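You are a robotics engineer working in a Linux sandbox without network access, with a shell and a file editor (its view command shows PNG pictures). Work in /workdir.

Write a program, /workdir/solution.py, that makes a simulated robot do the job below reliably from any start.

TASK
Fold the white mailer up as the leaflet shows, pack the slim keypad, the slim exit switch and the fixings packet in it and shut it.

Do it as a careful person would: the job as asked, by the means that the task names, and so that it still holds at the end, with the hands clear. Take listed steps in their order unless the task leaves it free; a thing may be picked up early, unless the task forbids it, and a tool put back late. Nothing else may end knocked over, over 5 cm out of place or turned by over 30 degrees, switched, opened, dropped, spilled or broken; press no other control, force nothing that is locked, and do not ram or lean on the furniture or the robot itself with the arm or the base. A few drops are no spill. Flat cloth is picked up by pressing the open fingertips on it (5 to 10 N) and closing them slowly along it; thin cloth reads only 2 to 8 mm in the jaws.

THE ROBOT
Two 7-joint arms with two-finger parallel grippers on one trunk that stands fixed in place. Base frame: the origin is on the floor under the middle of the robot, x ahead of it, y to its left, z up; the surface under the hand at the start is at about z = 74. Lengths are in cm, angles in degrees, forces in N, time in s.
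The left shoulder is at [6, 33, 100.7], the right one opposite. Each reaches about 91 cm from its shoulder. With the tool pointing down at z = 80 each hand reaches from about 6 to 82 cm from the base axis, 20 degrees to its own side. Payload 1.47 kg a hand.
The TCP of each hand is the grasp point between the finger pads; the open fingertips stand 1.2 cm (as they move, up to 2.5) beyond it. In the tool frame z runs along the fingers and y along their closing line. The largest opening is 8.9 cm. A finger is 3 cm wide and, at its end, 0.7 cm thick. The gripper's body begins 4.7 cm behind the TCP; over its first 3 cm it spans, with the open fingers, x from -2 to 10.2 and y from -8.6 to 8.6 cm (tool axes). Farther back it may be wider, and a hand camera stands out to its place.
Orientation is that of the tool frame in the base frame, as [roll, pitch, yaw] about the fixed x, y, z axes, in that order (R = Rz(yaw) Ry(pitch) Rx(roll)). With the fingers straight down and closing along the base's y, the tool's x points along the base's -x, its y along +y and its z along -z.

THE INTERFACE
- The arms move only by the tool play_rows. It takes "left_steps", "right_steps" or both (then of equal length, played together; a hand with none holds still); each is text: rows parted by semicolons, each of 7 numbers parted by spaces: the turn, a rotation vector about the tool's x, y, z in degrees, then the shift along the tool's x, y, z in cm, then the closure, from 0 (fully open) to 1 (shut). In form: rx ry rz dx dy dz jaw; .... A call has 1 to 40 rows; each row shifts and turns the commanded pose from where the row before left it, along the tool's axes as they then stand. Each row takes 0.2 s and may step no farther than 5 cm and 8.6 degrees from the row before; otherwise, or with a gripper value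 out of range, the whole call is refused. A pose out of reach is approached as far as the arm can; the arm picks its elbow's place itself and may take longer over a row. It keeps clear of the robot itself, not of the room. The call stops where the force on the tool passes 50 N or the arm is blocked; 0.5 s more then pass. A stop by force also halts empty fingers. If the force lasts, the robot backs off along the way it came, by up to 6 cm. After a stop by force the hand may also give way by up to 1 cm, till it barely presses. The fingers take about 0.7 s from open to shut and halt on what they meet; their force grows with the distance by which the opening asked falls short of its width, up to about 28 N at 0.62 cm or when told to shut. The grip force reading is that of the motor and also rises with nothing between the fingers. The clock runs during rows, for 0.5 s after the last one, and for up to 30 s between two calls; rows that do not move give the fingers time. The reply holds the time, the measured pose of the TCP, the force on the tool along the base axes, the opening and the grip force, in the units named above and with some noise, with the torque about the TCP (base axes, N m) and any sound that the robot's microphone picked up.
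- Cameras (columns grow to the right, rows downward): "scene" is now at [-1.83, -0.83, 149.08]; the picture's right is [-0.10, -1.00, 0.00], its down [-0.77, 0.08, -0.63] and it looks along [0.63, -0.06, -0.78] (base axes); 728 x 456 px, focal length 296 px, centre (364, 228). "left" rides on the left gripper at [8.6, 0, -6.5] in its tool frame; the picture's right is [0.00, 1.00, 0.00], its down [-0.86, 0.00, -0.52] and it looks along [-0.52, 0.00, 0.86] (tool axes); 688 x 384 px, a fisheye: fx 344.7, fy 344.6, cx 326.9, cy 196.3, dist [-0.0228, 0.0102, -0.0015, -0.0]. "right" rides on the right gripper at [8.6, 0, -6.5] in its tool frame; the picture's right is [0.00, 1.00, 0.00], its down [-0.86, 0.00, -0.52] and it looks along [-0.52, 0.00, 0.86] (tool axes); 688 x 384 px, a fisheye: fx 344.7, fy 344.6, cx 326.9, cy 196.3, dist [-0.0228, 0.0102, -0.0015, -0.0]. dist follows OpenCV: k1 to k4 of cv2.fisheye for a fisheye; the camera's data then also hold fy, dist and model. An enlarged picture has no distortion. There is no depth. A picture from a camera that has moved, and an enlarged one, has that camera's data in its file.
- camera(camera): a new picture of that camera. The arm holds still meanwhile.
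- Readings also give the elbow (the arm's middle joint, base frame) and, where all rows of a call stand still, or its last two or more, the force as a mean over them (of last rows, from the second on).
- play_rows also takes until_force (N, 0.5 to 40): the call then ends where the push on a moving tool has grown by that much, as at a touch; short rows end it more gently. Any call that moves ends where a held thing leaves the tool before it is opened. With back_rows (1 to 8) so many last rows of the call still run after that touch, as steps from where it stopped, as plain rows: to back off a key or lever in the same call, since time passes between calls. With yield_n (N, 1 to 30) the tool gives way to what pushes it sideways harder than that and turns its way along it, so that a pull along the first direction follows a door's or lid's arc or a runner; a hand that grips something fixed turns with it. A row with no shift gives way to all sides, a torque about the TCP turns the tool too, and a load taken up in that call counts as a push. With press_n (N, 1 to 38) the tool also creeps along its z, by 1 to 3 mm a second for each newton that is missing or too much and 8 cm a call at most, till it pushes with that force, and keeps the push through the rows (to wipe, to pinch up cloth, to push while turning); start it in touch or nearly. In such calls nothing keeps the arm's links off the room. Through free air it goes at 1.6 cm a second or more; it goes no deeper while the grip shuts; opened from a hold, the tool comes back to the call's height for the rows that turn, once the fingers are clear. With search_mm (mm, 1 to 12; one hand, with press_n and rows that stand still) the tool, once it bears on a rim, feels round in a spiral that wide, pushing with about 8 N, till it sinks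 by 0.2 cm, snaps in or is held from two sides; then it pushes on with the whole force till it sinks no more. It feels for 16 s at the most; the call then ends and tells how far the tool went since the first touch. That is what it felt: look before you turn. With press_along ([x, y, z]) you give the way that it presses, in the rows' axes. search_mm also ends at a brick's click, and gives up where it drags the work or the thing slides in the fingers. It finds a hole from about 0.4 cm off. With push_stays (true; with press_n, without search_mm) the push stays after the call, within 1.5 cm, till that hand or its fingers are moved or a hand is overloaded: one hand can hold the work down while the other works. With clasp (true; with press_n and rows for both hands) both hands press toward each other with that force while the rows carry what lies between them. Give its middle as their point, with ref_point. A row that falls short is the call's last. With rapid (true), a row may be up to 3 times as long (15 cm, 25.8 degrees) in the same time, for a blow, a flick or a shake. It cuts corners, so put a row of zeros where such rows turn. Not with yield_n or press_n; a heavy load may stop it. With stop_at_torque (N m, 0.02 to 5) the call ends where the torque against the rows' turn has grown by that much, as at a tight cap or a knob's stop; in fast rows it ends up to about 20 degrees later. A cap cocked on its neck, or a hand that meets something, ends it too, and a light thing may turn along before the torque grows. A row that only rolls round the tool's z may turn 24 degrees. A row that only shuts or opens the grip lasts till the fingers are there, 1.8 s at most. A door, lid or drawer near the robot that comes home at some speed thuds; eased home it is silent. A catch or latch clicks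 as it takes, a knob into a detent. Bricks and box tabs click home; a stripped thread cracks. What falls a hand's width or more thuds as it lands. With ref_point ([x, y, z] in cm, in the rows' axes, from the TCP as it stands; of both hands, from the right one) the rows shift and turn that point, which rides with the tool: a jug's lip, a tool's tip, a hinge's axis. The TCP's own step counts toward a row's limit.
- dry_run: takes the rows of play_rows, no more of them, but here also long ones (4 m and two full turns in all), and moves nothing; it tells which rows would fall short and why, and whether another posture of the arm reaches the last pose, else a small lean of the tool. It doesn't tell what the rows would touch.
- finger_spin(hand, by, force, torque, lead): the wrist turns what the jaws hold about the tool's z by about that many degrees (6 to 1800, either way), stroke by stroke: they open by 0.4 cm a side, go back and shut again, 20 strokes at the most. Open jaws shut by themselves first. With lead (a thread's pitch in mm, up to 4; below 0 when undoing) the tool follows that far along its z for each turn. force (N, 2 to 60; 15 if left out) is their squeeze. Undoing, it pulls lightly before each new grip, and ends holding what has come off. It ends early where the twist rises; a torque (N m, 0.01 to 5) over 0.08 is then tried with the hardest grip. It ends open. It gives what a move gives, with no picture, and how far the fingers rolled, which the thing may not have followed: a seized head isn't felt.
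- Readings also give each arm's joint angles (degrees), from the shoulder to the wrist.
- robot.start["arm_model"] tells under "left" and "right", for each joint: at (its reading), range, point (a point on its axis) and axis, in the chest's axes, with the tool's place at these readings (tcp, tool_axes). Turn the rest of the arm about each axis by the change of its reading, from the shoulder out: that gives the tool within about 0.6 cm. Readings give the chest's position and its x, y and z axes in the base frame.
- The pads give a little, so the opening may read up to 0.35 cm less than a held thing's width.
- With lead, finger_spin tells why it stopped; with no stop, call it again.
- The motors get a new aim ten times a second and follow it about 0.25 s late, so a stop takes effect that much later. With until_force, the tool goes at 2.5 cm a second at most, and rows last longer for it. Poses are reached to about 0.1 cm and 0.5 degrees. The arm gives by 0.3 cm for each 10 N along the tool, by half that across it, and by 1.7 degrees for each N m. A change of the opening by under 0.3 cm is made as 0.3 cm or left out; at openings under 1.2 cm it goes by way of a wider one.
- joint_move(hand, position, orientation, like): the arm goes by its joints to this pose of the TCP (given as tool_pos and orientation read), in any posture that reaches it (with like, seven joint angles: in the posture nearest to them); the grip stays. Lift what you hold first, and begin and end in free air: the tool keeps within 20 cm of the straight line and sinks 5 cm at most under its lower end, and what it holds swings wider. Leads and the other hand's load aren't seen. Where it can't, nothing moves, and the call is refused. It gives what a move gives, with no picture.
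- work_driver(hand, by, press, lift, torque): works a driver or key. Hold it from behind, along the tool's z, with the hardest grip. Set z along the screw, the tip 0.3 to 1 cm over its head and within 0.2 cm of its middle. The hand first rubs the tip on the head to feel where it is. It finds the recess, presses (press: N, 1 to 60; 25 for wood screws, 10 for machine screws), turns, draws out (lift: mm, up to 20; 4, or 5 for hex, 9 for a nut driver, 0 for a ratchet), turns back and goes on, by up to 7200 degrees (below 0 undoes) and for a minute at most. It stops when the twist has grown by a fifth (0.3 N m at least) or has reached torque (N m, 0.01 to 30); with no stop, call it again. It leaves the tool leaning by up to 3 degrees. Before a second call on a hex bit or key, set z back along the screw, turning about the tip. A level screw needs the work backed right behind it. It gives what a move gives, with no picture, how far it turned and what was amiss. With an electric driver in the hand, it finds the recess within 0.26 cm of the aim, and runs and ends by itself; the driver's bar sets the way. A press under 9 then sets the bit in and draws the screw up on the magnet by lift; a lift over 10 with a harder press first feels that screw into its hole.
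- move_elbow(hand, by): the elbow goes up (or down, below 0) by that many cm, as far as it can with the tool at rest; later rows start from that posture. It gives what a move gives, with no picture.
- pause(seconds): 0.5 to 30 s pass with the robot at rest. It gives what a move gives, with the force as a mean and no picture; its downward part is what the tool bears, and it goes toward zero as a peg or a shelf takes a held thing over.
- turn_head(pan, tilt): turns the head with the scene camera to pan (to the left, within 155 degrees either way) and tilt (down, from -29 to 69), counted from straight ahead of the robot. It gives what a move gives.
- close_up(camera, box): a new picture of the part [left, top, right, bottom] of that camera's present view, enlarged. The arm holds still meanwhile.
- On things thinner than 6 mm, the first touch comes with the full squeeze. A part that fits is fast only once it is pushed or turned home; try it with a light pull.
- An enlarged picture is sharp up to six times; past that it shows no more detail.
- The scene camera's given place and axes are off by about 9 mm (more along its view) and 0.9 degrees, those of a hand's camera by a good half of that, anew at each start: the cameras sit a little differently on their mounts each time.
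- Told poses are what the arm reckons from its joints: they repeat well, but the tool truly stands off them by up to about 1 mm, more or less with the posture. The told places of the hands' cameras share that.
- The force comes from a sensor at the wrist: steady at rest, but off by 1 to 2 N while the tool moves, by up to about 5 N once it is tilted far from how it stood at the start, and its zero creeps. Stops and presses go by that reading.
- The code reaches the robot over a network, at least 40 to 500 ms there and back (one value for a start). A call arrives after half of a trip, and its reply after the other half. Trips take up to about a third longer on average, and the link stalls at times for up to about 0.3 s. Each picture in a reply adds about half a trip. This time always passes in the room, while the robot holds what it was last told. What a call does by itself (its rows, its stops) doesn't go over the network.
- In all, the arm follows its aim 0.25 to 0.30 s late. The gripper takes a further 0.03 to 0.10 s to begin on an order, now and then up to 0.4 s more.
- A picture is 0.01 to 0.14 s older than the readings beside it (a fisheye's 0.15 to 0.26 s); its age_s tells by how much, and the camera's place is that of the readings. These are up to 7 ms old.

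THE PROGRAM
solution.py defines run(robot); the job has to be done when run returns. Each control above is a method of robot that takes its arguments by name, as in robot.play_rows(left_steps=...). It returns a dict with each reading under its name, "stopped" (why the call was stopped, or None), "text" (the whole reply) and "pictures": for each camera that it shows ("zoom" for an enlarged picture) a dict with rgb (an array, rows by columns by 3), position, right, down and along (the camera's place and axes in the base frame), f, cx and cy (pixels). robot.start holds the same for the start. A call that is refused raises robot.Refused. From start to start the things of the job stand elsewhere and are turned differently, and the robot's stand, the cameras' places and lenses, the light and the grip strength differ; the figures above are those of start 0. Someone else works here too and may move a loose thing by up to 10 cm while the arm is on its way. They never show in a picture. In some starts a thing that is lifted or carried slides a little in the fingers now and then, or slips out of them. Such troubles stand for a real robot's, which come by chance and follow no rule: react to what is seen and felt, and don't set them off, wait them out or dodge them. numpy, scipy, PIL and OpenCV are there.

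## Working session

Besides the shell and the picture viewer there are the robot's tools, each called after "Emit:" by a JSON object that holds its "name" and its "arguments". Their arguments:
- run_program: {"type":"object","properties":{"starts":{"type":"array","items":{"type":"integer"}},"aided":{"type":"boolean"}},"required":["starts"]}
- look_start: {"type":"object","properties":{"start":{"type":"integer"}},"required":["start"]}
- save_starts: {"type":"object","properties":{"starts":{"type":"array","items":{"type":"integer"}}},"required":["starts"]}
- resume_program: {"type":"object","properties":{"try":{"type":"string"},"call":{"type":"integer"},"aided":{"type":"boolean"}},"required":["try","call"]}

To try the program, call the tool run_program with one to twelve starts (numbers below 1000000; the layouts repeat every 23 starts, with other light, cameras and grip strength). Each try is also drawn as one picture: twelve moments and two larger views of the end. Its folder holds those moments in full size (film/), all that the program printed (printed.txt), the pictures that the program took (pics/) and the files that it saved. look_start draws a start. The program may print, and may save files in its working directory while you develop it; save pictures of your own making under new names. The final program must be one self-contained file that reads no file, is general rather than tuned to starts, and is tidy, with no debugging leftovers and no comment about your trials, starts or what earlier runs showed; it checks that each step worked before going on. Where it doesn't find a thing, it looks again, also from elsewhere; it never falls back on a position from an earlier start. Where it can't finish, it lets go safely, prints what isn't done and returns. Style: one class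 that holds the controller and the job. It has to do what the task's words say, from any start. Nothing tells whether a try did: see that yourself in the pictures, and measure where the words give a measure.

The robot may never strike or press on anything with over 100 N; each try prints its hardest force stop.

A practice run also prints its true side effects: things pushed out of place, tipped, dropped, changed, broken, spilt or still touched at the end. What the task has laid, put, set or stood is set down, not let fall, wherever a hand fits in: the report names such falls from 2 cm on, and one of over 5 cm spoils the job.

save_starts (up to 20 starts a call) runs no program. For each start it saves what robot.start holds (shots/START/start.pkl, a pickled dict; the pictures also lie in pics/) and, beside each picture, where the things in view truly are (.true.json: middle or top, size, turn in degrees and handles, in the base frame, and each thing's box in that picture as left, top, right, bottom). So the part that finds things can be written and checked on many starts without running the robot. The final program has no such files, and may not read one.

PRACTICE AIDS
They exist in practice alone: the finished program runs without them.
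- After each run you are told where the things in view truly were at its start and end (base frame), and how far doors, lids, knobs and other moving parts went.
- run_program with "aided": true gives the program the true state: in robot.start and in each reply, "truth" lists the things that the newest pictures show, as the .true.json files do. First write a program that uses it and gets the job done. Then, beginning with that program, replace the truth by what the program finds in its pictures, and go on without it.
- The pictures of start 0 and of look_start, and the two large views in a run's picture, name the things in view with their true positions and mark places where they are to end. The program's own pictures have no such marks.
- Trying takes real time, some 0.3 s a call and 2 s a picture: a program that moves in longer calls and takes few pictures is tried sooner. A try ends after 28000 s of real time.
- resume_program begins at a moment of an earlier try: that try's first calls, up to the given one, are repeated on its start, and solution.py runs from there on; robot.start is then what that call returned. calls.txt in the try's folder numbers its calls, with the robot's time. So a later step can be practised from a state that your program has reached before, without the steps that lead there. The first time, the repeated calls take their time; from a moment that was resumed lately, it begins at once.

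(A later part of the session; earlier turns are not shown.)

```bash
cd /workdir && cat prog.py
```

```text
"""Folds a roll-end mailer from its flat blank, packs three things in it and shuts it.

The mailer's frame has its origin in the middle of the base panel, on the table: u runs to the right,
v towards the lid and z up. `side` is +1 for the right half and -1 for the left. Lengths are in cm,
angles in degrees, forces in N.
"""
import re
from contextlib import suppress

import cv2
import numpy as np
from scipy.ndimage import gaussian_filter1d, map_coordinates
from scipy.optimize import least_squares
from scipy.spatial.transform import Rotation as Rot

SIDE = {'left': -1, 'right': 1}
OTHER = {'left': 'right', 'right': 'left'}
SHOULDER = {'left': (6, 33, 100.7), 'right': (6, -33, 100.7)}
U, V, Z = np.eye(3)
DOWN = -Z
OPEN = 8.88
TABLE = 74.0
ITEMS = {'keypad': (4.4, 9.6), 'exit switch': (4.2, 8.6), 'fixings packet': (4.6, 7.0)}
HALF_OUTLINE = [(0, -12.2), (10, -12.2), (13.6, -11.95), (15.7, -10.6), (15.7, -6.3), (16.4, -6.3), (16.6, -5.9),
                (23, -5.55), (23, 5.55), (16.6, 5.9), (16.4, 6.3), (15.7, 6.3), (15.7, 10.55), (13.6, 11.9), (9.3, 12.2),
                (11, 13.1), (14.4, 17.5), (14.4, 21.8), (9.2, 23.5), (8.7, 24.3), (8.7, 28), (7, 29.7)]
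OUTLINE = np.array(HALF_OUTLINE + [(-u, v) for u, v in HALF_OUTLINE[:0:-1]])
PIVOT = np.array([0.0, 6.0])
BENCH_Y = -7.0
MARKS = {'keypad': ('dark', 12), 'exit switch': ('green', 2), 'fixings packet': ('orange', 5)}
TRIES = 6


class Setback(Exception):
    """A step has not worked."""


# ---------------------------------------------------------------- geometry

def vec(*numbers):
    return np.array(numbers, float)


def unit(v):
    return np.asarray(v, float) / np.linalg.norm(v)


def sind(angle):
    return np.sin(np.radians(angle))


def cosd(angle):
    return np.cos(np.radians(angle))


def wrap(angle):
    return (angle + 180) % 360 - 180


def turn_z(angle):
    return Rot.from_euler('z', angle, degrees=True).as_matrix()


def placed(points, pose):
    """Points of the mailer's frame in the base frame, for a pose (x, y, yaw) of the mailer."""
    return np.asarray(points, float) @ turn_z(pose[2]).T + (pose[0], pose[1], TABLE)


def axes(z, x):
    z = unit(z)
    x = unit(x - z * np.dot(x, z))
    return np.c_[x, np.cross(z, x), z]


def lean(direction, angle):
    """A tool axis that points down, with the fingertips leading in a direction."""
    return DOWN * cosd(angle) + direction * sind(angle)


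def ray(angle):
    """The direction of a panel that has tipped from upright towards the front of the box."""
    return Z * cosd(angle) - V * sind(angle)


def tip_length(width):
    """How far the fingertips stand beyond the TCP."""
    return np.sqrt(5.5 ** 2 - (width / 2 - 0.9) ** 2) - 3.004


def split(hand, frame):
    """An orientation as a lean and a heading, the heading within the wrist's range."""
    axis = np.cross(DOWN, frame[:, 2])
    tilt = axis / max(np.linalg.norm(axis), 1e-9) * np.arccos(np.clip(-frame[2, 2], -1, 1))
    x = Rot.from_rotvec(-tilt).apply(frame[:, 0])
    middle = 45 * SIDE[hand]
    return np.r_[tilt, np.radians(middle + wrap(np.degrees(np.arctan2(x[1], x[0])) - middle))]


def join(parts):
    return Rot.from_rotvec(parts[:3]).as_matrix() @ axes(DOWN, vec(np.cos(parts[3]), np.sin(parts[3]), 0))


def over_table(place, height, heading, width, pitch=0, roll=0):
    """A waypoint (TCP, orientation, opening) with the fingertips' middle over a place on the table."""
    frame = axes(DOWN, vec(cosd(heading), sind(heading), 0)) @ Rot.from_euler('yx', (-pitch, roll), degrees=True).as_matrix()
    return vec(place[0], place[1], TABLE + height) - frame[:, 2] * tip_length(width), frame, width


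def stretch(hand, waypoint):
    """How much of its length the arm needs for a waypoint, as a fraction."""
    point, frame, _ = waypoint
    arm = point - 26.5 * frame[:, 2] - SHOULDER[hand]
    along = arm @ frame[:, 2]
    return np.hypot(along, np.linalg.norm(arm - along * frame[:, 2]) - 7.6) / 62.5


# ---------------------------------------------------------------- pictures

def edge_points(*edges):
    """Rows of (point, outward direction, run) along edges of the mailer's right half, and their mirror images."""
    rows = []
    for start, end, out in edges:
        run = vec(*end) - start
        rows += [(p, unit(out), unit(run)) for p in np.linspace(start, end, 2 + int(np.linalg.norm(run) / 0.4))]
    return np.r_[rows, np.array(rows) * (-1, 1, 1)]


def flat(start, end):
    return (*start, 0.2), (*end, 0.2), (end[1] - start[1], start[0] - end[0], 0)


SIDE_EDGES = edge_points(flat((17.2, -5.86), (22.5, -5.57)), flat((23, -1.6), (23, 1.6)), flat((22.5, 5.58), (17.2, 5.87)))
FRONT_EDGES = edge_points(flat((1.7, -12.2), (9.5, -12.2)), flat((15.72, -10.2), (15.72, -6.8)))
BACK_EDGES = edge_points(flat((15.72, 6.8), (15.72, 10.2)), flat((14.39, 18), (14.39, 21.3)), flat((13.9, 21.92), (10, 23.26)),
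                         flat((8.73, 24.8), (8.73, 27.6)), flat((6.2, 29.68), (0.3, 29.68)))
BLANK_EDGES = np.r_[SIDE_EDGES, FRONT_EDGES, BACK_EDGES]
FOOT_EDGES = edge_points(((0.2, -6.25, 0.05), (9.4, -6.25, 0.05), (0, -1, -1)))
RIM_EDGES = edge_points(((10.42, -5.5, 6.25), (10.42, 4.5, 6.25), U))


def project(picture, points, fix):
    """Pixels of points of the base frame; `fix` is the camera's mounting error (turn, shift)."""
    seen = (points - picture['position']) @ np.c_[picture['right'], picture['down'], picture['along']]
    x, y, z = np.moveaxis((seen - fix[3:]) @ Rot.from_rotvec(fix[:3], degrees=True).as_matrix(), -1, 0)
    if picture.get('model') == 'fisheye':
        radius = np.hypot(x, y) + 1e-9
        angle = np.arctan2(radius, z)
        scale = angle * np.polyval([*picture['dist'][::-1], 1], angle ** 2) / radius
    else:
        scale = 1 / np.maximum(z, 1e-3)
    return np.stack([picture['cx'] + picture['f'] * scale * x, picture['cy'] + picture.get('fy', picture['f']) * scale * y], -1)


def tones(rgb):
    red, green, blue = np.moveaxis(np.log(rgb.astype(np.float32) + 4), -1, 0)
    return np.stack([red - green, green - blue, green], -1)


def wood_tone(picture):
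    whole = tones(picture['rgb'][::4, ::4])
    warm = whole[(whole[..., 0] + whole[..., 1] > 0.48) & (whole[..., 2] > 3.8)]
    if not len(warm):
        raise Setback('the table is not in view')
    return np.median(warm, 0)


def whiteness(picture):
    """An image that is near 0 on wood, lit or shaded, and near 1 on the white card."""
    red, yellow, bright = wood_tone(picture)
    return picture['rgb'] @ vec(-np.exp(-red - yellow), 0, 1) * 1.35 / np.exp(bright)


def colours(picture, fix, points, last_row=None):
    """Colour classes at a table of points of the base frame, told apart by how they differ from the wood."""
    pixels = project(picture, points, fix).astype(np.float32)
    rgb = cv2.GaussianBlur(picture['rgb'], (0, 0), 0.7)
    seen = (pixels >= 0).all(-1) & (pixels < (rgb.shape[1] - 1, last_row or rgb.shape[0] - 1)).all(-1)
    red, yellow, bright = np.moveaxis(tones(cv2.remap(rgb, pixels, None, cv2.INTER_LINEAR)) - wood_tone(picture), -1, 0)
    plain = red + yellow < -0.35
    wood = (abs(red) < 0.16) & ~plain
    classes = dict(wood=wood, lit_wood=wood & (bright > -0.3), green=red < -0.6, orange=red > 0.22,
                   dark=plain & (bright < -0.6), light=plain & (bright >= -0.6))
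    return {name: (mask & seen).astype(np.float32) for name, mask in classes.items()}


def lattice(low, high, cell, height=0.0):
    """A level table of points, with its rows along the first axis."""
    first, second = np.meshgrid(np.arange(low[0], high[0], cell), np.arange(low[1], high[1], cell), indexing='ij')
    return np.dstack([first, second, np.full(first.shape, height)])


def plan_view(picture, fix, low, high, height, cell, last_row=None):
    points = lattice(low, high, cell, TABLE + height)
    return dict(colours(picture, fix, points, last_row), grid=points[..., :2], cell=cell)


def filled(shape, polygons):
    """A mask of polygons whose corners are given as (row, column)."""
    mask = np.zeros(shape, np.uint8)
    for corners in polygons:
        cv2.fillPoly(mask, [np.round(corners[:, ::-1] * 16).astype(np.int32)], 1, shift=4)
    return mask


def match(view, inside, around, polygon, angles, allowed=1):
    """The best (score, place, angle) for a polygon that is filled with one map and ringed by another."""
    cell, best = view['cell'], (-np.inf, None, None)
    half = int((np.linalg.norm(polygon, axis=1).max() + 1.5) / cell)
    ring = cv2.getStructuringElement(cv2.MORPH_ELLIPSE, (2 * int(1.2 / cell) + 1,) * 2)
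    for angle in angles:
        body = filled((2 * half + 1,) * 2, [polygon @ turn_z(angle)[:2, :2].T / cell + half])
        score = allowed * sum(cv2.filter2D(image, -1, mask / np.float32(mask.sum()), borderType=cv2.BORDER_CONSTANT)
                              for image, mask in ((inside, body), (around, cv2.dilate(body, ring) - body)))
        cell_at = np.unravel_index(score.argmax(), score.shape)
        if score[cell_at] > best[0]:
            best = score[cell_at], view['grid'][cell_at], angle
    return best


def rectangle(length, width):
    return vec(length, width) / 2 * [(1, 1), (-1, 1), (-1, -1), (1, -1)]


def match_item(view, name, angles, allowed=1):
    """The place of a thing and the direction of its long side, or None."""
    label = view['light'] * cv2.morphologyEx(view['orange'], cv2.MORPH_CLOSE, np.ones((2 * int(2 / view['cell']) + 1,) * 2))
    inside, around = {'keypad': (1.25 * view['dark'], -1.5 * view['dark']),
                      'exit switch': (0.9 * view['light'] + 2 * view['green'], -view['light'] - view['orange']),
                      'fixings packet': (1.4 * view['orange'] + 0.45 * view['light'] + 0.8 * label, -1.4 * (view['orange'] + label))}[name]
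    score, place, angle = match(view, inside, around, rectangle(*ITEMS[name][::-1]), angles, allowed)
    return (place, angle) if score > 0.6 else None


def match_blank(view):
    score, place, yaw = match(view, view['light'] - view['wood'], view['wood'] - 0.5 * view['light'],
                              OUTLINE - PIVOT, range(-180, 180, 3))
    if score < 0.9:
        raise Setback('the flat mailer is not in view')
    return vec(*place - turn_z(yaw)[:2, :2] @ PIVOT, yaw)


def find_edges(picture, fix, edges, pose, reach):
    """Where the white card ends near its expected edges: the edge points, their pixels and weights from pixels to cm."""
    steps = np.linspace(-reach - 0.4, reach + 0.4, 61)
    pixels = project(picture, placed(edges[:, None, 0] + steps[:, None] * edges[:, None, 1], pose), fix)
    white = map_coordinates(whiteness(picture), [pixels[..., 1], pixels[..., 0]], order=1, cval=np.nan)
    pitch = np.median(np.linalg.norm(pixels[:, 31] - pixels[:, 30], axis=1))
    fall = -gaussian_filter1d(white, max(1.0, 1 / pitch), order=1)
    span = int(np.ceil(0.35 / (steps[1] - steps[0])))
    rows = np.flatnonzero(np.isfinite(white).all(1))
    k = fall[rows, span:-span].argmax(1) + span
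    before, peak, after = (fall[rows, k + i] for i in (-1, 0, 1))
    offset = np.interp(k + 0.5 * (before - after) / np.minimum(before + after - 2 * peak, -1e-9), np.arange(61), steps)
    good = (white[rows, k - span] > 1.3 * white[rows, k + span].clip(0) + 0.2) & (peak >= np.maximum(before, after))
    edges = edges[rows[good]]
    spots = edges[:, 0] + offset[good, None] * edges[:, 1]
    pixel, out, run = (project(picture, placed(spots + d, pose), fix) for d in (0, 0.1 * edges[:, 1], 0.1 * edges[:, 2]))
    across = (run - pixel)[:, ::-1] * (1, -1)
    return edges, pixel, across * 0.1 / np.sum(across * (out - pixel), 1, keepdims=True)


def misses(picture, fix, found, pose):
    edges, pixel, weight = found
    return np.sum((project(picture, placed(edges[:, 0], pose), fix) - pixel) * weight, 1)


def adjust(views, pose, fixes, free=(), scatter=0.08):
    """The mailer's pose, and the errors of the cameras in `free`, that best suit views (camera, picture, found edges)."""
    def unpack(x):
        return x[:3], {**fixes, **dict(zip(free, x[3:].reshape(-1, 6)))}

    def residuals(x):
        trial, fix = unpack(x)
        miss = np.concatenate([misses(picture, fix[camera], found, trial) for camera, picture, found in views]) / scatter
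        return np.r_[scatter * np.sign(miss) * np.sqrt(np.log1p(miss ** 2)), 0.12 * x[3:], 0.02 * (x[:3] - pose)]
    return unpack(least_squares(residuals, np.concatenate([pose, *[fixes[camera] for camera in free]]), max_nfev=40).x)


def align(camera, picture, edges, pose, fixes, free=(), reaches=(1.6, 0.7, 0.35)):
    """Draws the model's edges onto those of one picture; gives the pose, the camera errors and the edges that agree."""
    for reach in reaches:
        found = find_edges(picture, fixes[camera], edges, pose, reach)
        pose, fixes = adjust([(camera, picture, found)], pose, fixes, free, reach / 5)
    good = abs(misses(picture, fixes[camera], found, pose)) < 0.15
    return pose, fixes, [part[good] for part in found]


def search(picture, fix, edges, pose):
    """The pose, within a wide range around a given one, at which the edges best part the card from its ground."""
    white = cv2.GaussianBlur(whiteness(picture).clip(0, 0.5), (0, 0), 1.5)
    shifts, best = lattice((-13, -13), (13, 13), 0.5).reshape(-1, 1, 3), (-np.inf, None)
    for turn in range(-36, 37, 3):
        inner, outer = (cv2.remap(white, project(picture, placed(edges[::2, 0] + gap * edges[::2, 1], pose + (0, 0, turn)) + shifts, fix)
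                                  .astype(np.float32), None, cv2.INTER_LINEAR) for gap in (-0.6, 0.6))
        score = (inner - outer).mean(1)
        if score.max() > best[0]:
            best = score.max(), pose + shifts[score.argmax(), 0] + (0, 0, turn)
    return best[1]


class MailerJob:
    """The controller of the two arms, and the job."""

    def __init__(self, robot):
        self.robot = robot
        self.now = robot.start
        self.scene = robot.start['pictures']['scene']
        self.width = {hand: min(self.now[hand + '_width'], OPEN) for hand in SIDE}
        self.fixes = {camera: np.zeros(6) for camera in ('scene', 'left', 'right')}
        self.pose = vec(0, 0, 0)
        self.edges = BLANK_EDGES
        self.calibrated = False
        self.bench = None
        self.holder = None
        self.carrier = None
        self.origin = None
        self.progress = set()

    # ------------------------------------------------------------ readings

    def take(self, reply):
        self.now = reply
        self.progress.update(re.findall('^heard.*(click)', reply['text'], re.MULTILINE))
        return reply

    def tool(self, hand):
        return vec(*self.now[hand + '_tool_pos']), Rot.from_euler('xyz', self.now[hand + '_orientation'], degrees=True).as_matrix()

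    def tip(self, hand):
        """The middle of the fingertips in the mailer's frame."""
        point, frame = self.tool(hand)
        return (point + frame[:, 2] * tip_length(self.opening(hand)) - placed((0, 0, 0), self.pose)) @ turn_z(self.pose[2])
< truncated lines 334-896 >
...ot stayed in')
        self.back_off(hand, 5)

    def pushing(self, point, direction, z, gap=0.0):
        """A waypoint with the side of the shut fingertips against a point of a panel."""
        frame = axes(z, -V)
        return self.at(point - direction * (1.5 * abs(frame[:, 0] @ direction) + 0.55 * abs(frame[:, 1] @ direction) + 0.1 + gap), z, -V)

    def raise_side(self, hand):
        """Lifts the edge of a side, slips a finger under it and stands it up."""
        out = U * SIDE[hand]

        def scoop(u, height):
            return self.at(out * u + Z * height, lean(-out, 50), -V, OPEN, out)
        self.measure()
        self.edges = self.edges[self.edges[:, 0] @ out < 17]
        self.lift_edge(hand, out[:2] * 16.77, out, 6.3, -V, 8, 8, 3)
        self.move(hand, self.at(out * 24.3 + Z * 3, lean(-out, 5), -V, OPEN, out), scoop(24.3, 2), scoop(24, 0.72), step=1.5)
        self.move(hand, scoop(20.5, 0.72), step=0.6)
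        self.move(hand, *[scoop(10.4 + (10.1 - a / 100) * cosd(a), 0.3 + (10.1 - a / 100) * sind(a)) for a in (10, 20, 30, 45, 60, 75, 92)], step=0.8)
        self.wait(5)
        self.move(hand, scoop(18, 7), scoop(25, 6), step=1.5)
        self.shift(hand, 4 * out + 3 * V)
        if self.wood_share(self.measure(), lattice((19.5, -5), (22.5, -3), 0.4) * (SIDE[hand], 1, 1)) < 0.4:
            raise Setback('the side does not stand')

    def curl_side(self, hand):
        """Rolls a standing side over the ears with shut fingers, and opens them astride it."""
        out = U * SIDE[hand]

        def lead(u, height, tilt=45, width=0):
            return self.at(out * u + Z * height, lean(-out, tilt), -V, width)

        def roll(angle):
            return lead(10.32 - 1.55 * sind(angle), 6.3 + 1.55 * cosd(angle), np.interp(angle, (45, 100), (45, 0)))
        self.move(hand, lead(17, 6.5), step=2)
        self.move(hand, lead(13, 7.4), lead(11.2, 7.7), step=1)
        self.move(hand, *[roll(angle) for angle in (10, 25, 45, 60, 75, 90, 100)], step=0.4, turn=4)
        self.press(hand, 11, rows=5)
        if self.tip(hand)[2] > 6.25:
            leaning_in = self.force(hand) @ out > 2.6
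            self.move(hand, lead(9, 7.4, 0), step=0.4)
            self.square_again(OTHER[hand], leaning_in)
            self.move(hand, roll(100), step=0.4)
            self.press(hand, 14, rows=8)
        self.wait(12)
        self.move(hand, *[lead(8.8 + width / 10, 7.4, 0, width) for width in range(7)], step=0.5)
        self.progress.add('creased')
        self.move(hand, lead(9.4, 5, 0, 6), step=0.4)

    def gather_side(self, hand):
        """Gets the fingers astride a side that was rolled before and may have sprung open."""
        out = U * SIDE[hand]

        def spot(u, height, tilt, width=OPEN):
            return self.at(out * u + Z * height, lean(-out, tilt), -V, width, out)
        self.move(hand, spot(24, 6, 45), spot(20, 2, 45), step=2)
        self.move(hand, spot(15, 2, 45), spot(12.5, 3.3, 45), *[spot(10.6, 5.5, 45, width) for width in np.linspace(OPEN, 1.9, 10)], step=0.6)
        self.press(hand, 22, rows=10)
        self.wait(12)
        self.move(hand, *[spot(10.7, 5.3, 45, width) for width in np.linspace(2.4, 5.5, 6)], spot(10.7, 4.2, 0, 5.5), step=0.6, turn=4)

    def roll_side(self, hand):
        """Rolls a side in, squeezes it flat and draws its tabs down into the base."""
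        out = U * SIDE[hand]

        def astride(height, width, u=10):
            return self.at(out * u + Z * height, DOWN, -V, width)

        def squeeze(width, height=1.1):
            return astride(height, width, 10.48 - width / 2)
        self.move(hand, self.at(out * 26 + Z * 6.5, lean(-out, 45), -V))
        self.measure()
        self.anchor(OTHER[hand])
        (self.gather_side if 'creased' in self.progress else self.curl_side)(hand)
        if self.move(hand, squeeze(4.2, 3.7), squeeze(4.2), step=0.4, until_force=25):
            raise Setback('the side does not give way')
        self.move(hand, *[squeeze(width) for width in np.linspace(4.2, 1.3, 11)], squeeze(1.3), squeeze(1.3))
        for height, width in ((1.1, 0.85), (1.8, 0.7), (2.5, 0.5)):
            if self.opening(hand) > 2.5:
                raise Setback('the side has not rolled in')
            self.move(hand, astride(height, 1.5), *[astride(height, width)] * 6)
            self.move(hand, *[astride(-0.7, width)] * 5, step=0.25)
            self.move(hand, *[astride(0.6, 1.1)] * 6, *[astride(0.6, 1.5)] * 6)
            if 'click' in self.progress:
                break
        self.move(hand, *[astride(1, 4)] * 3, astride(9, 4), astride(9, 0), astride(7.2, 0))
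        self.touch(hand, force=4)
        self.press(hand, 12, rows=6)
        self.press(hand, 25, rows=6)
        self.move(hand, self.here(hand, 3 * Z), self.at(out * 24 + 14 * Z, DOWN, -V, 4))
        rim = RIM_EDGES[RIM_EDGES[:, 0] @ out > 0]
        if 'click' not in self.progress or not self.sees(rim):
            raise Setback('the tabs have not clicked home')
        self.edges = np.r_[self.edges, rim]

    def fold_wing(self, hand):
        out = U * SIDE[hand]
        z = lean(-out, 55)

        def spot(angle, gap=0.0):
            radial, push = out * cosd(angle) - V * sind(angle), -out * sind(angle) - V * cosd(angle)
            return self.pushing(out * 9.22 + (0, 6.25, 11.2) + radial * np.interp(angle, (0, 60, 90, 140), (4.2, 3.3, 3.9, 5.2)), push, z, gap)
        self.move(hand, self.at(out * 22 + (0, 0, 14), lean(-out, 30), -V))
        self.measure()
        self.move(hand, self.at(out * 19 + (0, 9.5, 12), z, -V), spot(0, 1.6))
        self.move(hand, *[spot(angle) for angle in range(0, 151, 15)], step=0.7)
        self.wait(6)
        self.move(hand, *[spot(angle) for angle in range(135, 59, -15)], self.at(out * 18 + 14 * Z, lean(-out, 30), -V), step=1.2)
        self.move(hand, self.at(out * 26 + (0, -3, 12), lean(-out, 30), -V))
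        if self.wood_share(self.measure(), [out * u + (0, 6.25, height) for u in np.arange(12, 13.9, 0.3) for height in np.arange(12, 15, 0.3)]) < 0.4:
            raise Setback('the wing has not stayed in')

    def fold_flap(self):
        """Pinches the tuck flap and folds it well over while the lid leans back."""
        def grip(lid, flap, width=0.0, radius=3.3):
            return self.at(vec(-2.5, 6.15, 6.2) + 12 * ray(lid) + radius * ray(lid + flap), -ray(lid + flap), U, width)
        self.move('right', self.at((18, 2, 26), DOWN, U, 6), grip(0, 0, 6, 7.5), grip(0, 0, 6))
        self.move('right', *[grip(0, 0, width) for width in (5, 4, 3, 2, 1, 0, 0, 0)])
        self.move('right', *[grip(*a) for a in ((-10, 10), (-20, 25), (-30, 45), (-40, 65), (-50, 85), (-55, 105), (-60, 120), (-60, 140))], step=1.5, turn=5)
        self.wait(15)
        if not 0.15 < self.opening('right') < 0.7:
            raise Setback('the tuck flap is not in the fingers')
        self.move('right', grip(-50, 120), grip(-40, 100), grip(-30, 84), step=1.5, turn=5)
        self.move('right', *[grip(-30, 84, 3)] * 3, grip(-30, 84, 3, 9))

    def shut_lid(self):
        """The rear finger brings the lid down while the front finger steers the flap in behind the front wall."""
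        def spot(lid, back, width=OPEN):
            return self.at(vec(2.8, 6.15, 6.2) + (12 - back) * ray(lid) + 0.1 * ray(lid - 90) + V * back * max(0, -sind(lid)), DOWN, U, width, V)

        def steer(lid, back, flap):
            return spot(lid, back, back * sind(lid) + max(0.45, 0.1 + back * cosd(lid) * np.tan(np.radians(180 - lid - flap))))
        self.measure()
        self.move('right', self.at((2.8, 2, 25), lean(V, 30), U, OPEN), self.moved(spot(-32, 2), 2 * V + 7.5 * Z), self.moved(spot(-32, 2), 2 * V))
        self.move('right', *[spot(*a) for a in ((-32, 2), (-15, 2), (0, 2), (15, 2.4), (30, 3.2), (45, 4.7), (55, 6))], step=1.0)
        self.move('right', *[steer(*a) for a in ((55, 6, 90), (55, 6, 100), (55, 6, 106), (60, 6.5, 107), (64, 7, 107), (68, 7, 107), (74, 7, 107))], step=0.3)
        self.move('right', spot(79, 6, 7.2), spot(84, 4, 7.2), spot(88, 1.6, 7.2), step=0.5)
        self.press('right', 7, rows=8)
        self.shift('right', 4 * Z, step=0.5)
        self.move('right', self.here('right', 13 * U), self.at((15, -4.5, 7.3), DOWN, U), step=2)
        self.wait(3)
        if self.move('right', self.at((4, -4.5, 7.3), DOWN, U), step=0.5, until_force=3):
            raise Setback('the lid stands ajar')
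        self.shift('right', 6 * Z, step=1.5)

    def clear_hands(self):
        self.move_both({hand: [self.here(hand, 8 * Z), self.here(hand, 8 * Z + 14 * side * U)] for hand, side in SIDE.items()})

    # ------------------------------------------------------------ the job

    def prepare(self):
        """Clears the way, slides the blank to the table's edge and calibrates the cameras on it."""
        for _ in range(16):
            if self.clear_table() or self.slide_blank():
                continue
            if self.calibrated:
                return self.settle_posture('left', 'right')
            self.calibrate()
        raise Setback('the mailer does not come to its place')

    def steps(self):
        """The job in its order: what is done, how the mailer is held meanwhile, and the action with its arguments."""
        return [('laying out the blank', None, self.prepare),
                ('raising the back wall', None, self.raise_back),
                ('raising the front wall', (self.hold_middle, 'right'), self.raise_front),
                ('folding the left back ear', (self.hold_base, 'right'), self.fold_ear, 'left', 1),
                ('folding the left front ear', (self.hold_base, 'right'), self.fold_ear, 'left', -1),
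                ('folding the right back ear', (self.hold_base, 'left'), self.fold_ear, 'right', 1),
                ('folding the right front ear', (self.hold_base, 'left'), self.fold_ear, 'right', -1),
                ('raising the right side', (self.hold_base, 'left'), self.raise_side, 'right'),
                ('rolling the right side in', (self.hold_side, 'left'), self.roll_side, 'right'),
                ('raising the left side', (self.hold_side, 'right'), self.raise_side, 'left'),
                ('rolling the left side in', (self.hold_side, 'right'), self.roll_side, 'left'),
                ('packing the keypad', None, self.pack, 'keypad', -3.3),
                ('packing the exit switch', None, self.pack, 'exit switch', 3.3),
                ('packing the fixings packet', None, self.pack, 'fixings packet', 0),
                ('folding the left wing', (self.hold_rim, 'right'), self.fold_wing, 'left'),
                ('folding the right wing', (self.hold_rim, 'left'), self.fold_wing, 'right'),
                ('folding the tuck flap', (self.hold_rim, 'left'), self.fold_flap),
                ('shutting the lid', (self.hold_rim, 'left'), self.shut_lid),
                ('clearing the hands', None, self.clear_hands)]

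    def change_hold(self, hold):
        """Takes a new hold before giving up the old one, unless the same hand is needed."""
        old, self.holder = self.holder, hold
        if old == hold:
            return
        if old and not (hold and hold[1] != old[1]):
            self.back_off(old[1])
            old = None
        if hold:
            hold[0](hold[1])
        if old:
            self.back_off(old[1])

    def put_back(self):
        name, waypoint = self.origin
        side = SIDE[self.carrier]
        u, _, height = self.tip(self.carrier)
        if abs(u) < 20:
            self.move(self.carrier, self.here(self.carrier, (0, 0, 9.5 - height)), self.here(self.carrier, (20 * side - u, 0, 9.5 - height)), step=2)
        self.transfer({self.carrier: self.moved(waypoint, 3 * Z)}, 8)
        self.set_down(self.carrier, name, waypoint)

    def retreat(self):
        """Sets down what is carried and takes both hands away, each as far as it can go."""
        moves = [(self.put_back,)] if self.carrier else []
        moves += [(move, hand) for move in (self.back_off, self.rise, self.settle_posture, self.aside) for hand in ('right', 'left')]
        for move, *arguments in moves:
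            try:
                move(*arguments)
            except (Setback, self.robot.Refused) as trouble:
                print('While drawing back: %s.' % trouble)
            self.carrier = self.holder = None

    def rise(self, hand):
        self.shift(hand, Z * max(0, 26 - self.tip(hand)[2]), step=2.5)

    def relocate(self):
        self.pose = search(self.table_picture(), self.fixes['scene'], self.edges, self.pose)
        self.measure()

    def fetch(self):
        """Draws a displaced box back to its place, by a finished side or else under the fingertips."""
        hand = 'left' if self.pose[1] > BENCH_Y else 'right'
        if np.sum(self.edges[:, 0, 2] > 6) == len(RIM_EDGES):
            self.pinch(hand, -2.5, 3.5)
            options = {}
        else:
            self.hold_flat(hand, (0, 2), DOWN, -V, OPEN, 12, 8)
            options = {'press_n': 12}
        point, frame, width = self.here(hand)
        turn = turn_z(self.bench[2] - self.pose[2])
        goal = turn @ (point - placed((0, 0, 0), self.pose)) + placed((0, 0, 0), self.bench)
        self.move(hand, (goal, turn @ frame, width), step=0.8, turn=3, **options)
        self.pose = self.bench.copy()
        self.back_off(hand)

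    def find_again(self, action):
        """Finds the mailer anew after a setback, and brings it back to its place."""
        if not self.calibrated:
            self.take(self.robot.turn_head(pan=6 if self.scene['along'][1] < 0 else -6, tilt=50))
            self.scene = self.robot.camera(camera='scene')['pictures']['scene']
        elif len(self.edges) < len(BLANK_EDGES):
            self.relocate()
            astray = np.linalg.norm((self.pose - self.bench)[:2]) > 2.5 or abs(wrap(self.pose[2] - self.bench[2])) > 7
            if astray and 'fetched' not in self.progress:
                self.progress.add('fetched')
                self.fetch()
                self.relocate()
        elif action != self.prepare:
            self.prepare()

    def attempt(self, what, hold, action, *arguments):
        self.progress = set()
        for again in range(TRIES):
            try:
                if again:
                    self.find_again(action)
                self.change_hold(hold)
                action(*arguments)
                return True
            except (Setback, self.robot.Refused) as trouble:
                print('Setback in %s: %s.' % (what, trouble))
                self.retreat()
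        return False

    def run(self):
        steps = self.steps()
        self.settle_posture('left', 'right')
        while steps and self.attempt(*steps[0]):
            steps.pop(0)
        print('Not done: %s.' % ', '.join(step[0] for step in steps) if steps else 'The mailer is folded, packed and shut.')


def run(robot):
    MailerJob(robot).run()
```

```bash
cd /workdir && sed -n 330,620p prog.py
```

```text
        """The middle of the fingertips in the mailer's frame."""
        point, frame = self.tool(hand)
        return (point + frame[:, 2] * tip_length(self.opening(hand)) - placed((0, 0, 0), self.pose)) @ turn_z(self.pose[2])

    def force(self, hand):
        return vec(*self.now[hand + '_contact_force']) @ turn_z(self.pose[2])

    def opening(self, hand):
        return self.now[hand + '_width']

    def wait(self, seconds):
        self.take(self.robot.pause(seconds=seconds))

    # ------------------------------------------------------------ motion

    def at(self, point, z, x, width=0.0, pad=None):
        """A waypoint with the fingertips' middle, or the tip of the pad on the side `pad`, at a point of the mailer's frame."""
        frame = axes(z, x)
        offset = frame[:, 2] * tip_length(width)
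        if pad is not None:
            offset = offset + frame[:, 1] * np.sign(frame[:, 1] @ pad) * width / 2
        return placed(point - offset, self.pose), turn_z(self.pose[2]) @ frame, width

    def moved(self, waypoint, by):
        return waypoint[0] + turn_z(self.pose[2]) @ by, *waypoint[1:]

    def here(self, hand, by=(0, 0, 0), width=None):
        return self.moved((*self.tool(hand), self.width[hand] if width is None else width), by)

    def is_at(self, hand, waypoint):
        point, frame = self.tool(hand)
        return np.linalg.norm(point - waypoint[0]) < 0.8 and np.trace(frame.T @ waypoint[1]) > 1 + 2 * cosd(4)

    def subdivide(self, paths, step, turn):
        """Equally many poses for each hand, none farther from the one before than a step and a turn."""
        last = {hand: self.here(hand) for hand in paths}
        poses = {hand: [] for hand in paths}
        for i in range(max(map(len, paths.values()))):
            goal = {hand: path[min(i, len(path) - 1)] for hand, path in paths.items()}
            ends = {hand: (split(hand, last[hand][1]), split(hand, goal[hand][1])) for hand in paths}
            size = max(max(np.linalg.norm(goal[hand][0] - last[hand][0]) / step,
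                           np.degrees(np.linalg.norm((b - a)[:3]) + abs(b - a)[3]) / turn) for hand, (a, b) in ends.items())
            for t in np.linspace(0, 1, max(1, int(np.ceil(size - 1e-6))) + 1)[1:]:
                for hand, (a, b) in ends.items():
                    point, width = ((1 - t) * last[hand][k] + t * goal[hand][k] for k in (0, 2))
                    poses[hand].append((point, join(a + t * (b - a)), width))
            last = goal
        return poses

    def rows(self, hand, poses):
        point, frame = self.tool(hand)
        rows = []
        for goal, turned, width in poses:
            row = *Rot.from_matrix(frame.T @ turned).as_rotvec(degrees=True), *(goal - point) @ frame, np.clip(1 - width / OPEN, 0, 1)
            rows.append(' '.join('%.4f' % number for number in row))
            point, frame = goal, turned
        return ';'.join(rows)

    def move_both(self, paths, step=4.0, turn=8.0, **options):
        """Plays paths of waypoints; True if a touch that was asked for ended them."""
        while all(paths.values()):
            poses = self.subdivide(paths, step, turn)
            reply = self.take(self.robot.play_rows(**{hand + '_steps': self.rows(hand, poses[hand][:40]) for hand in poses}, **options))
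            stop = reply['stopped'] or ''
            row = re.search(r'row (\d+)', stop)
            done = min(int(row.group(1)) if row else 40, 40, *map(len, poses.values()))
            self.width.update({hand: poses[hand][max(done, 1) - 1][2] for hand in poses})
            if 'out of reach' in reply['text'] and not all(self.is_at(hand, poses[hand][-1]) for hand in poses):
                raise Setback('a pose is out of reach')
            if 'as much as was asked' in stop:
                return True
            if stop and 'held thing' not in stop:
                raise Setback(stop)
            if self.carrier and self.now[self.carrier + '_grasp_force'] < 3:
                self.carrier = None
                raise Setback('the thing has slipped from the fingers')
            paths = {hand: path[done:] for hand, path in poses.items()}
        return False

    def move(self, hand, *path, **options):
        return self.move_both({hand: list(path)}, **options)

    def shift(self, hand, by, **options):
        return self.move(hand, self.here(hand, by), **options)

    def touch(self, hand, depth=2.0, force=3.0):
        if not self.shift(hand, DOWN * depth, step=0.25, until_force=force):
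            raise Setback('the hand met nothing')

    def along(self, hand, direction):
        return [float(c) for c in turn_z(self.pose[2]) @ unit(direction) @ self.tool(hand)[1]]

    def press(self, hand, force, direction=DOWN, rows=3, **options):
        self.move(hand, *[self.here(hand)] * rows, press_n=force, press_along=self.along(hand, direction), **options)

    def ease_off(self, *hands):
        """Lifts hands that bear on something, so that the next rows start from where they truly are."""
        low = [hand for hand in hands if self.tip(hand)[2] < 1.5 or np.linalg.norm(self.force(hand)) > 8]
        if low:
            self.move_both({hand: [self.here(hand, 2 * Z)] for hand in low}, step=1.5)

    def transfer(self, goals, height):
        """Up to a height over the table, across and down; the last of the way gently."""
        self.ease_off(*goals)
        level = TABLE + height + 2.4
        paths = {}
        for hand, (goal, frame, width) in goals.items():
            point, *rest = self.here(hand)
            paths[hand] = [(vec(*point[:2], max(level, point[2])), *rest)]
            paths[hand] += [(vec(*goal[:2], min(max(level, goal[2]), goal[2] + rise)), frame, width) for rise in (50, 3, 1.4, 0.5, 0)]
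        self.move_both(paths)

    def aside(self, *hands, height=12):
        self.transfer({hand: over_table((45, -52 * SIDE[hand]), 26, 180, OPEN) for hand in hands}, height)

    def settle_posture(self, *hands):
        """Brings raised arms into the posture from which the folding goes within all joints' ranges."""
        for hand in hands:
            point, frame, _ = over_table((44, -34 * SIDE[hand]), 26, 180, OPEN)
            with suppress(Setback):
                self.move(hand, (point, self.tool(hand)[1], OPEN), (point, frame, OPEN))
            self.take(self.robot.joint_move(hand=hand, position=[46, -32 * SIDE[hand], 101], orientation=[180, 0, 180],
                                            like=[-50, 30, 70, 120, -30, 70, -140]))

    # ------------------------------------------------------------ looking

    def zoom(self, points):
        """An enlarged picture of the scene camera that holds the given points."""
        pixels = project(self.scene, np.asarray(points, float), self.fixes['scene'])
        size = self.scene['rgb'].shape[1::-1]
        box = np.clip([pixels.min(0), pixels.max(0)], 0, size).astype(int)
        return self.robot.close_up(camera='scene', box=box.ravel().tolist())['pictures']['zoom']

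    def hand_picture(self, hand):
        self.wait(0.5)
        return self.robot.camera(camera=hand)['pictures'][hand]

    def table_view(self, picture, height):
        """A plan of the table, with the mask `top` of its surface."""
        view = plan_view(picture, self.fixes['scene'], (15, -75), (105, 80), height, 0.35)
        count, labels, stats, _ = cv2.connectedComponentsWithStats(cv2.morphologyEx(view['lit_wood'], cv2.MORPH_OPEN, np.ones((5, 5))).astype(np.uint8))
        large = np.isin(labels, [i for i in range(1, count) if stats[i, cv2.CC_STAT_AREA] * 0.35 ** 2 > 250])
        if not large.any():
            raise Setback('the table is not in view')
        hull = cv2.convexHull(np.argwhere(large).astype(np.int32))[:, 0]
        return dict(view, top=filled(large.shape, [hull]))

    def table_picture(self):
        self.aside('left', 'right')
        return self.zoom([(x, y, TABLE) for x in (24, 102) for y in (-66, 66)])

    def mailer_picture(self):
        return self.zoom(placed([(u, v, 0) for u in (-26, 26) for v in (-14, 31)], self.pose))

    def find_item(self, picture, name):
        """A thing's place and direction from a picture of the table, or else from the hands' cameras."""
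        view = self.table_view(picture, 0.8)
        allowed, eye = cv2.erode(view['top'], np.ones((5, 5))), vec(*picture['position'])
        for hand in SIDE:
            sight = self.tool(hand)[0] - eye
            allowed *= np.linalg.norm(eye[:2] + sight[:2] * (TABLE - eye[2]) / sight[2] - view['grid'], axis=-1) > 15
        seen = match_item(view, name, range(0, 180, 6), allowed)
        for hand, x, y in [(hand, x, -y * SIDE[hand]) for hand in SIDE for x, y in ((48, 42), (58, 20))]:
            if seen:
                return seen
            self.transfer({hand: over_table((x, y), 28, 180, OPEN)}, 28)
            near = plan_view(self.hand_picture(hand), self.fixes[hand], (x - 16, y - 28), (x + 32, y + 28), 0.8, 0.35, last_row=235)
            seen = match_item(near, name, range(0, 180, 6))
            self.aside(hand)
        if not seen:
            raise Setback('the %s is nowhere to be seen' % name)
        return seen

    def survey_blank(self, picture):
        """Finds the flat mailer, and its place at the table's front edge, where the front wall overhangs."""
        guess = match_blank(plan_view(picture, self.fixes['scene'], (15, -60), (105, 65), 0.2, 0.5))
        self.pose, self.fixes, found = align('scene', picture, BLANK_EDGES, guess, self.fixes, () if self.calibrated else ['scene'])
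        if len(found[0]) < 0.5 * len(BLANK_EDGES):
            raise Setback('the mailer is not seen clearly')
        view = self.table_view(picture, 0)
        near = abs(view['grid'][0, :, 1] - BENCH_Y) < 20
        self.bench = vec(np.median(view['grid'][view['top'][:, near].argmax(0), 0, 0]) + 7.2, BENCH_Y, -90)
        return view, found

    def calibrate(self):
        """Finds the mounting errors of the three cameras from views of the flat mailer."""
        picture = self.table_picture()
        views = [('scene', picture, self.survey_blank(picture)[1])]
        for hand, side in SIDE.items():
            for u, v, heading in ((9, -6, 180), (-7, -6, 180), (3, 11, 0), (12, 6, -75 * side)):
                self.move(hand, over_table(placed((u * side, v, 0), self.pose), 23, heading, OPEN))
                picture = self.hand_picture(hand)
                middle = placed((*PIVOT, 0), self.pose)
                guess = match_blank(plan_view(picture, self.fixes[hand], middle - 36, middle + 36, 0.2, 0.5))
                views.append((hand, picture, align(hand, picture, BLANK_EDGES, guess, self.fixes, [hand])[2]))
            self.aside(hand)
        pose, fixes = adjust(views, self.pose, self.fixes, list(self.fixes), 0.5)
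        for camera, picture, found in views:
            if len(found[0]) < 100 or np.median(abs(misses(picture, fixes[camera], found, pose))) > 0.3:
                raise Setback('the views of the mailer disagree')
        self.pose, self.fixes, self.calibrated = pose, fixes, True

    def wood_share(self, picture, points):
        return colours(picture, self.fixes['scene'], placed(points, self.pose).reshape(1, -1, 3))['wood'].mean()

    def measure(self):
        """Follows the mailer by those of its edges that the arms leave in view; gives the picture."""
        picture = self.mailer_picture()
        pose, _, (edges, *_) = align('scene', picture, self.edges, self.pose, self.fixes)
        point, run = edges[:, 0], edges[:, 2]
        grip = np.c_[run[:, 1], -run[:, 0], -np.sum(run[:, :2] * point[:, :2], 1) / 10]
        if np.linalg.eigvalsh(grip.T @ grip)[0] > 4:
            self.pose = pose
        if self.wood_share(picture, self.edges[:, 0] - 0.5 * self.edges[:, 1]) > 0.15:
            raise Setback('the mailer has moved')
        return picture

    def sees(self, edges):
        """Whether the mailer shows these edges where they belong."""
        return len(find_edges(self.mailer_picture(), self.fixes['scene'], edges, self.pose, 0.45)[0]) > 0.4 * len(edges)

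    def is_packed(self, picture, name):
        colour, area = MARKS[name]
        inside = colours(picture, self.fixes['scene'], placed(lattice((-9, -3), (9, 6), 0.2, 1.9), self.pose))
        return inside[colour].sum() * 0.2 ** 2 > area

    def anchor(self, hand):
        """A hand that has shut on a side of the box tells where that side is."""
        self.pose[:2] = placed((self.tip(hand)[0] - 10 * SIDE[hand], 0, 0), self.pose)[:2]

    # ------------------------------------------------------------ the three things

    def plan_grasp(self, hand, place, angle, width):
        """The most upright grasp (heading, pitch, roll) that the arm reaches, or None."""
        middle = 150 * SIDE[hand]
        square = min((angle, angle + 180), key=lambda a: abs(wrap(a - middle)))
        tilts = sorted(((pitch - 8 + 3 * abs(roll) + abs(skew), turn + skew, pitch, roll) for turn in (square, square + 180)
                        for pitch in range(8, 37, 4) for roll in (0, -5, 5, -10, 10) for skew in (0, -12, 12, -24, 24)), key=lambda t: t[0])
        for _, heading, pitch, roll in tilts:
            if abs(wrap(heading - 85 * SIDE[hand])) < 110 and stretch(hand, over_table(place, 9, heading, width, pitch, roll)) < 1:
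                return heading, pitch, roll
        return None

    def draw_near(self, hand, place):
        """Slides a thing that lies too far off towards the robot, under the fingertips; gives its new place."""
        self.transfer({hand: over_table(place, 4, 180, 1.5, 42)}, 8)
        self.touch(hand, 3.4)
        point, *rest = self.here(hand)
        self.move(hand, *[self.here(hand)] * 2, (point - (10, 0, 0), *rest), step=0.8, press_n=6, press_along=self.along(hand, DOWN))
        self.shift(hand, 4 * Z)
        return place - (10, 0)

    def grasp_height(self, name, pitch, roll):
        return 0.25 + 1.5 * sind(pitch) + (ITEMS[name][0] / 2 + 2) * abs(sind(roll))

    def pick(self, name):
        """Takes a thing by its long sides; gives the hand and the grasp's tilt."""
        width = ITEMS[name][0]
        seen = self.find_item(self.table_picture(), name)
        hand = 'left' if seen[0][1] > BENCH_Y + 5 else 'right'
        steady = False
        for _ in range(7):
            grasp = self.plan_grasp(hand, *seen, width)
            if not grasp:
                seen, steady = (self.draw_near(hand, seen[0]), seen[1]), False
                continue
            heading, *tilt = grasp
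            if steady:
                break
            self.transfer({hand: over_table(seen[0], 9, heading, width + 3, *tilt)}, 12)
            view = plan_view(self.hand_picture(hand), self.fixes[hand], seen[0] - 16, seen[0] + 16, 0.8, 0.14, last_row=262)
            aimed, seen = seen, match_item(view, name, range(0, 180, 2))
            if not seen:
                raise Setback('the %s is not where it was seen' % name)
            steady = np.linalg.norm(seen[0] - aimed[0]) < 2.5 and abs(sind(seen[1] - aimed[1])) < 0.35
        else:
            raise Setback('the hand does not get to the %s' % name)
        point, frame, _ = over_table(seen[0], self.grasp_height(name, *tilt), heading, width, *tilt)
        self.move(hand, (point + 4 * Z, frame, width + 3), (point + 2.5 * Z, frame, width + 3))
        if self.move(hand, (point, frame, width + 3), step=0.5, until_force=5):
            raise Setback('the fingers came down on the %s' % name)
        self.move(hand, *[(point, frame, width - 0.5)] * 5)
        if abs(self.opening(hand) - width) > 0.4 or self.now[hand + '_grasp_force'] < 6:
            raise Setback('the %s is not in the fingers' % name)
        self.carrier, self.origin = hand, (name, (point, frame, self.width[hand]))
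        self.shift(hand, 3 * Z, step=1)
        return hand, tilt

    def set_down(self, hand, name, waypoint):
        """Lowers a held thing from a little above a waypoint until it rests, and lets it go."""
        self.move(hand, self.moved(waypoint, 0.7 * Z), step=1.0)
```

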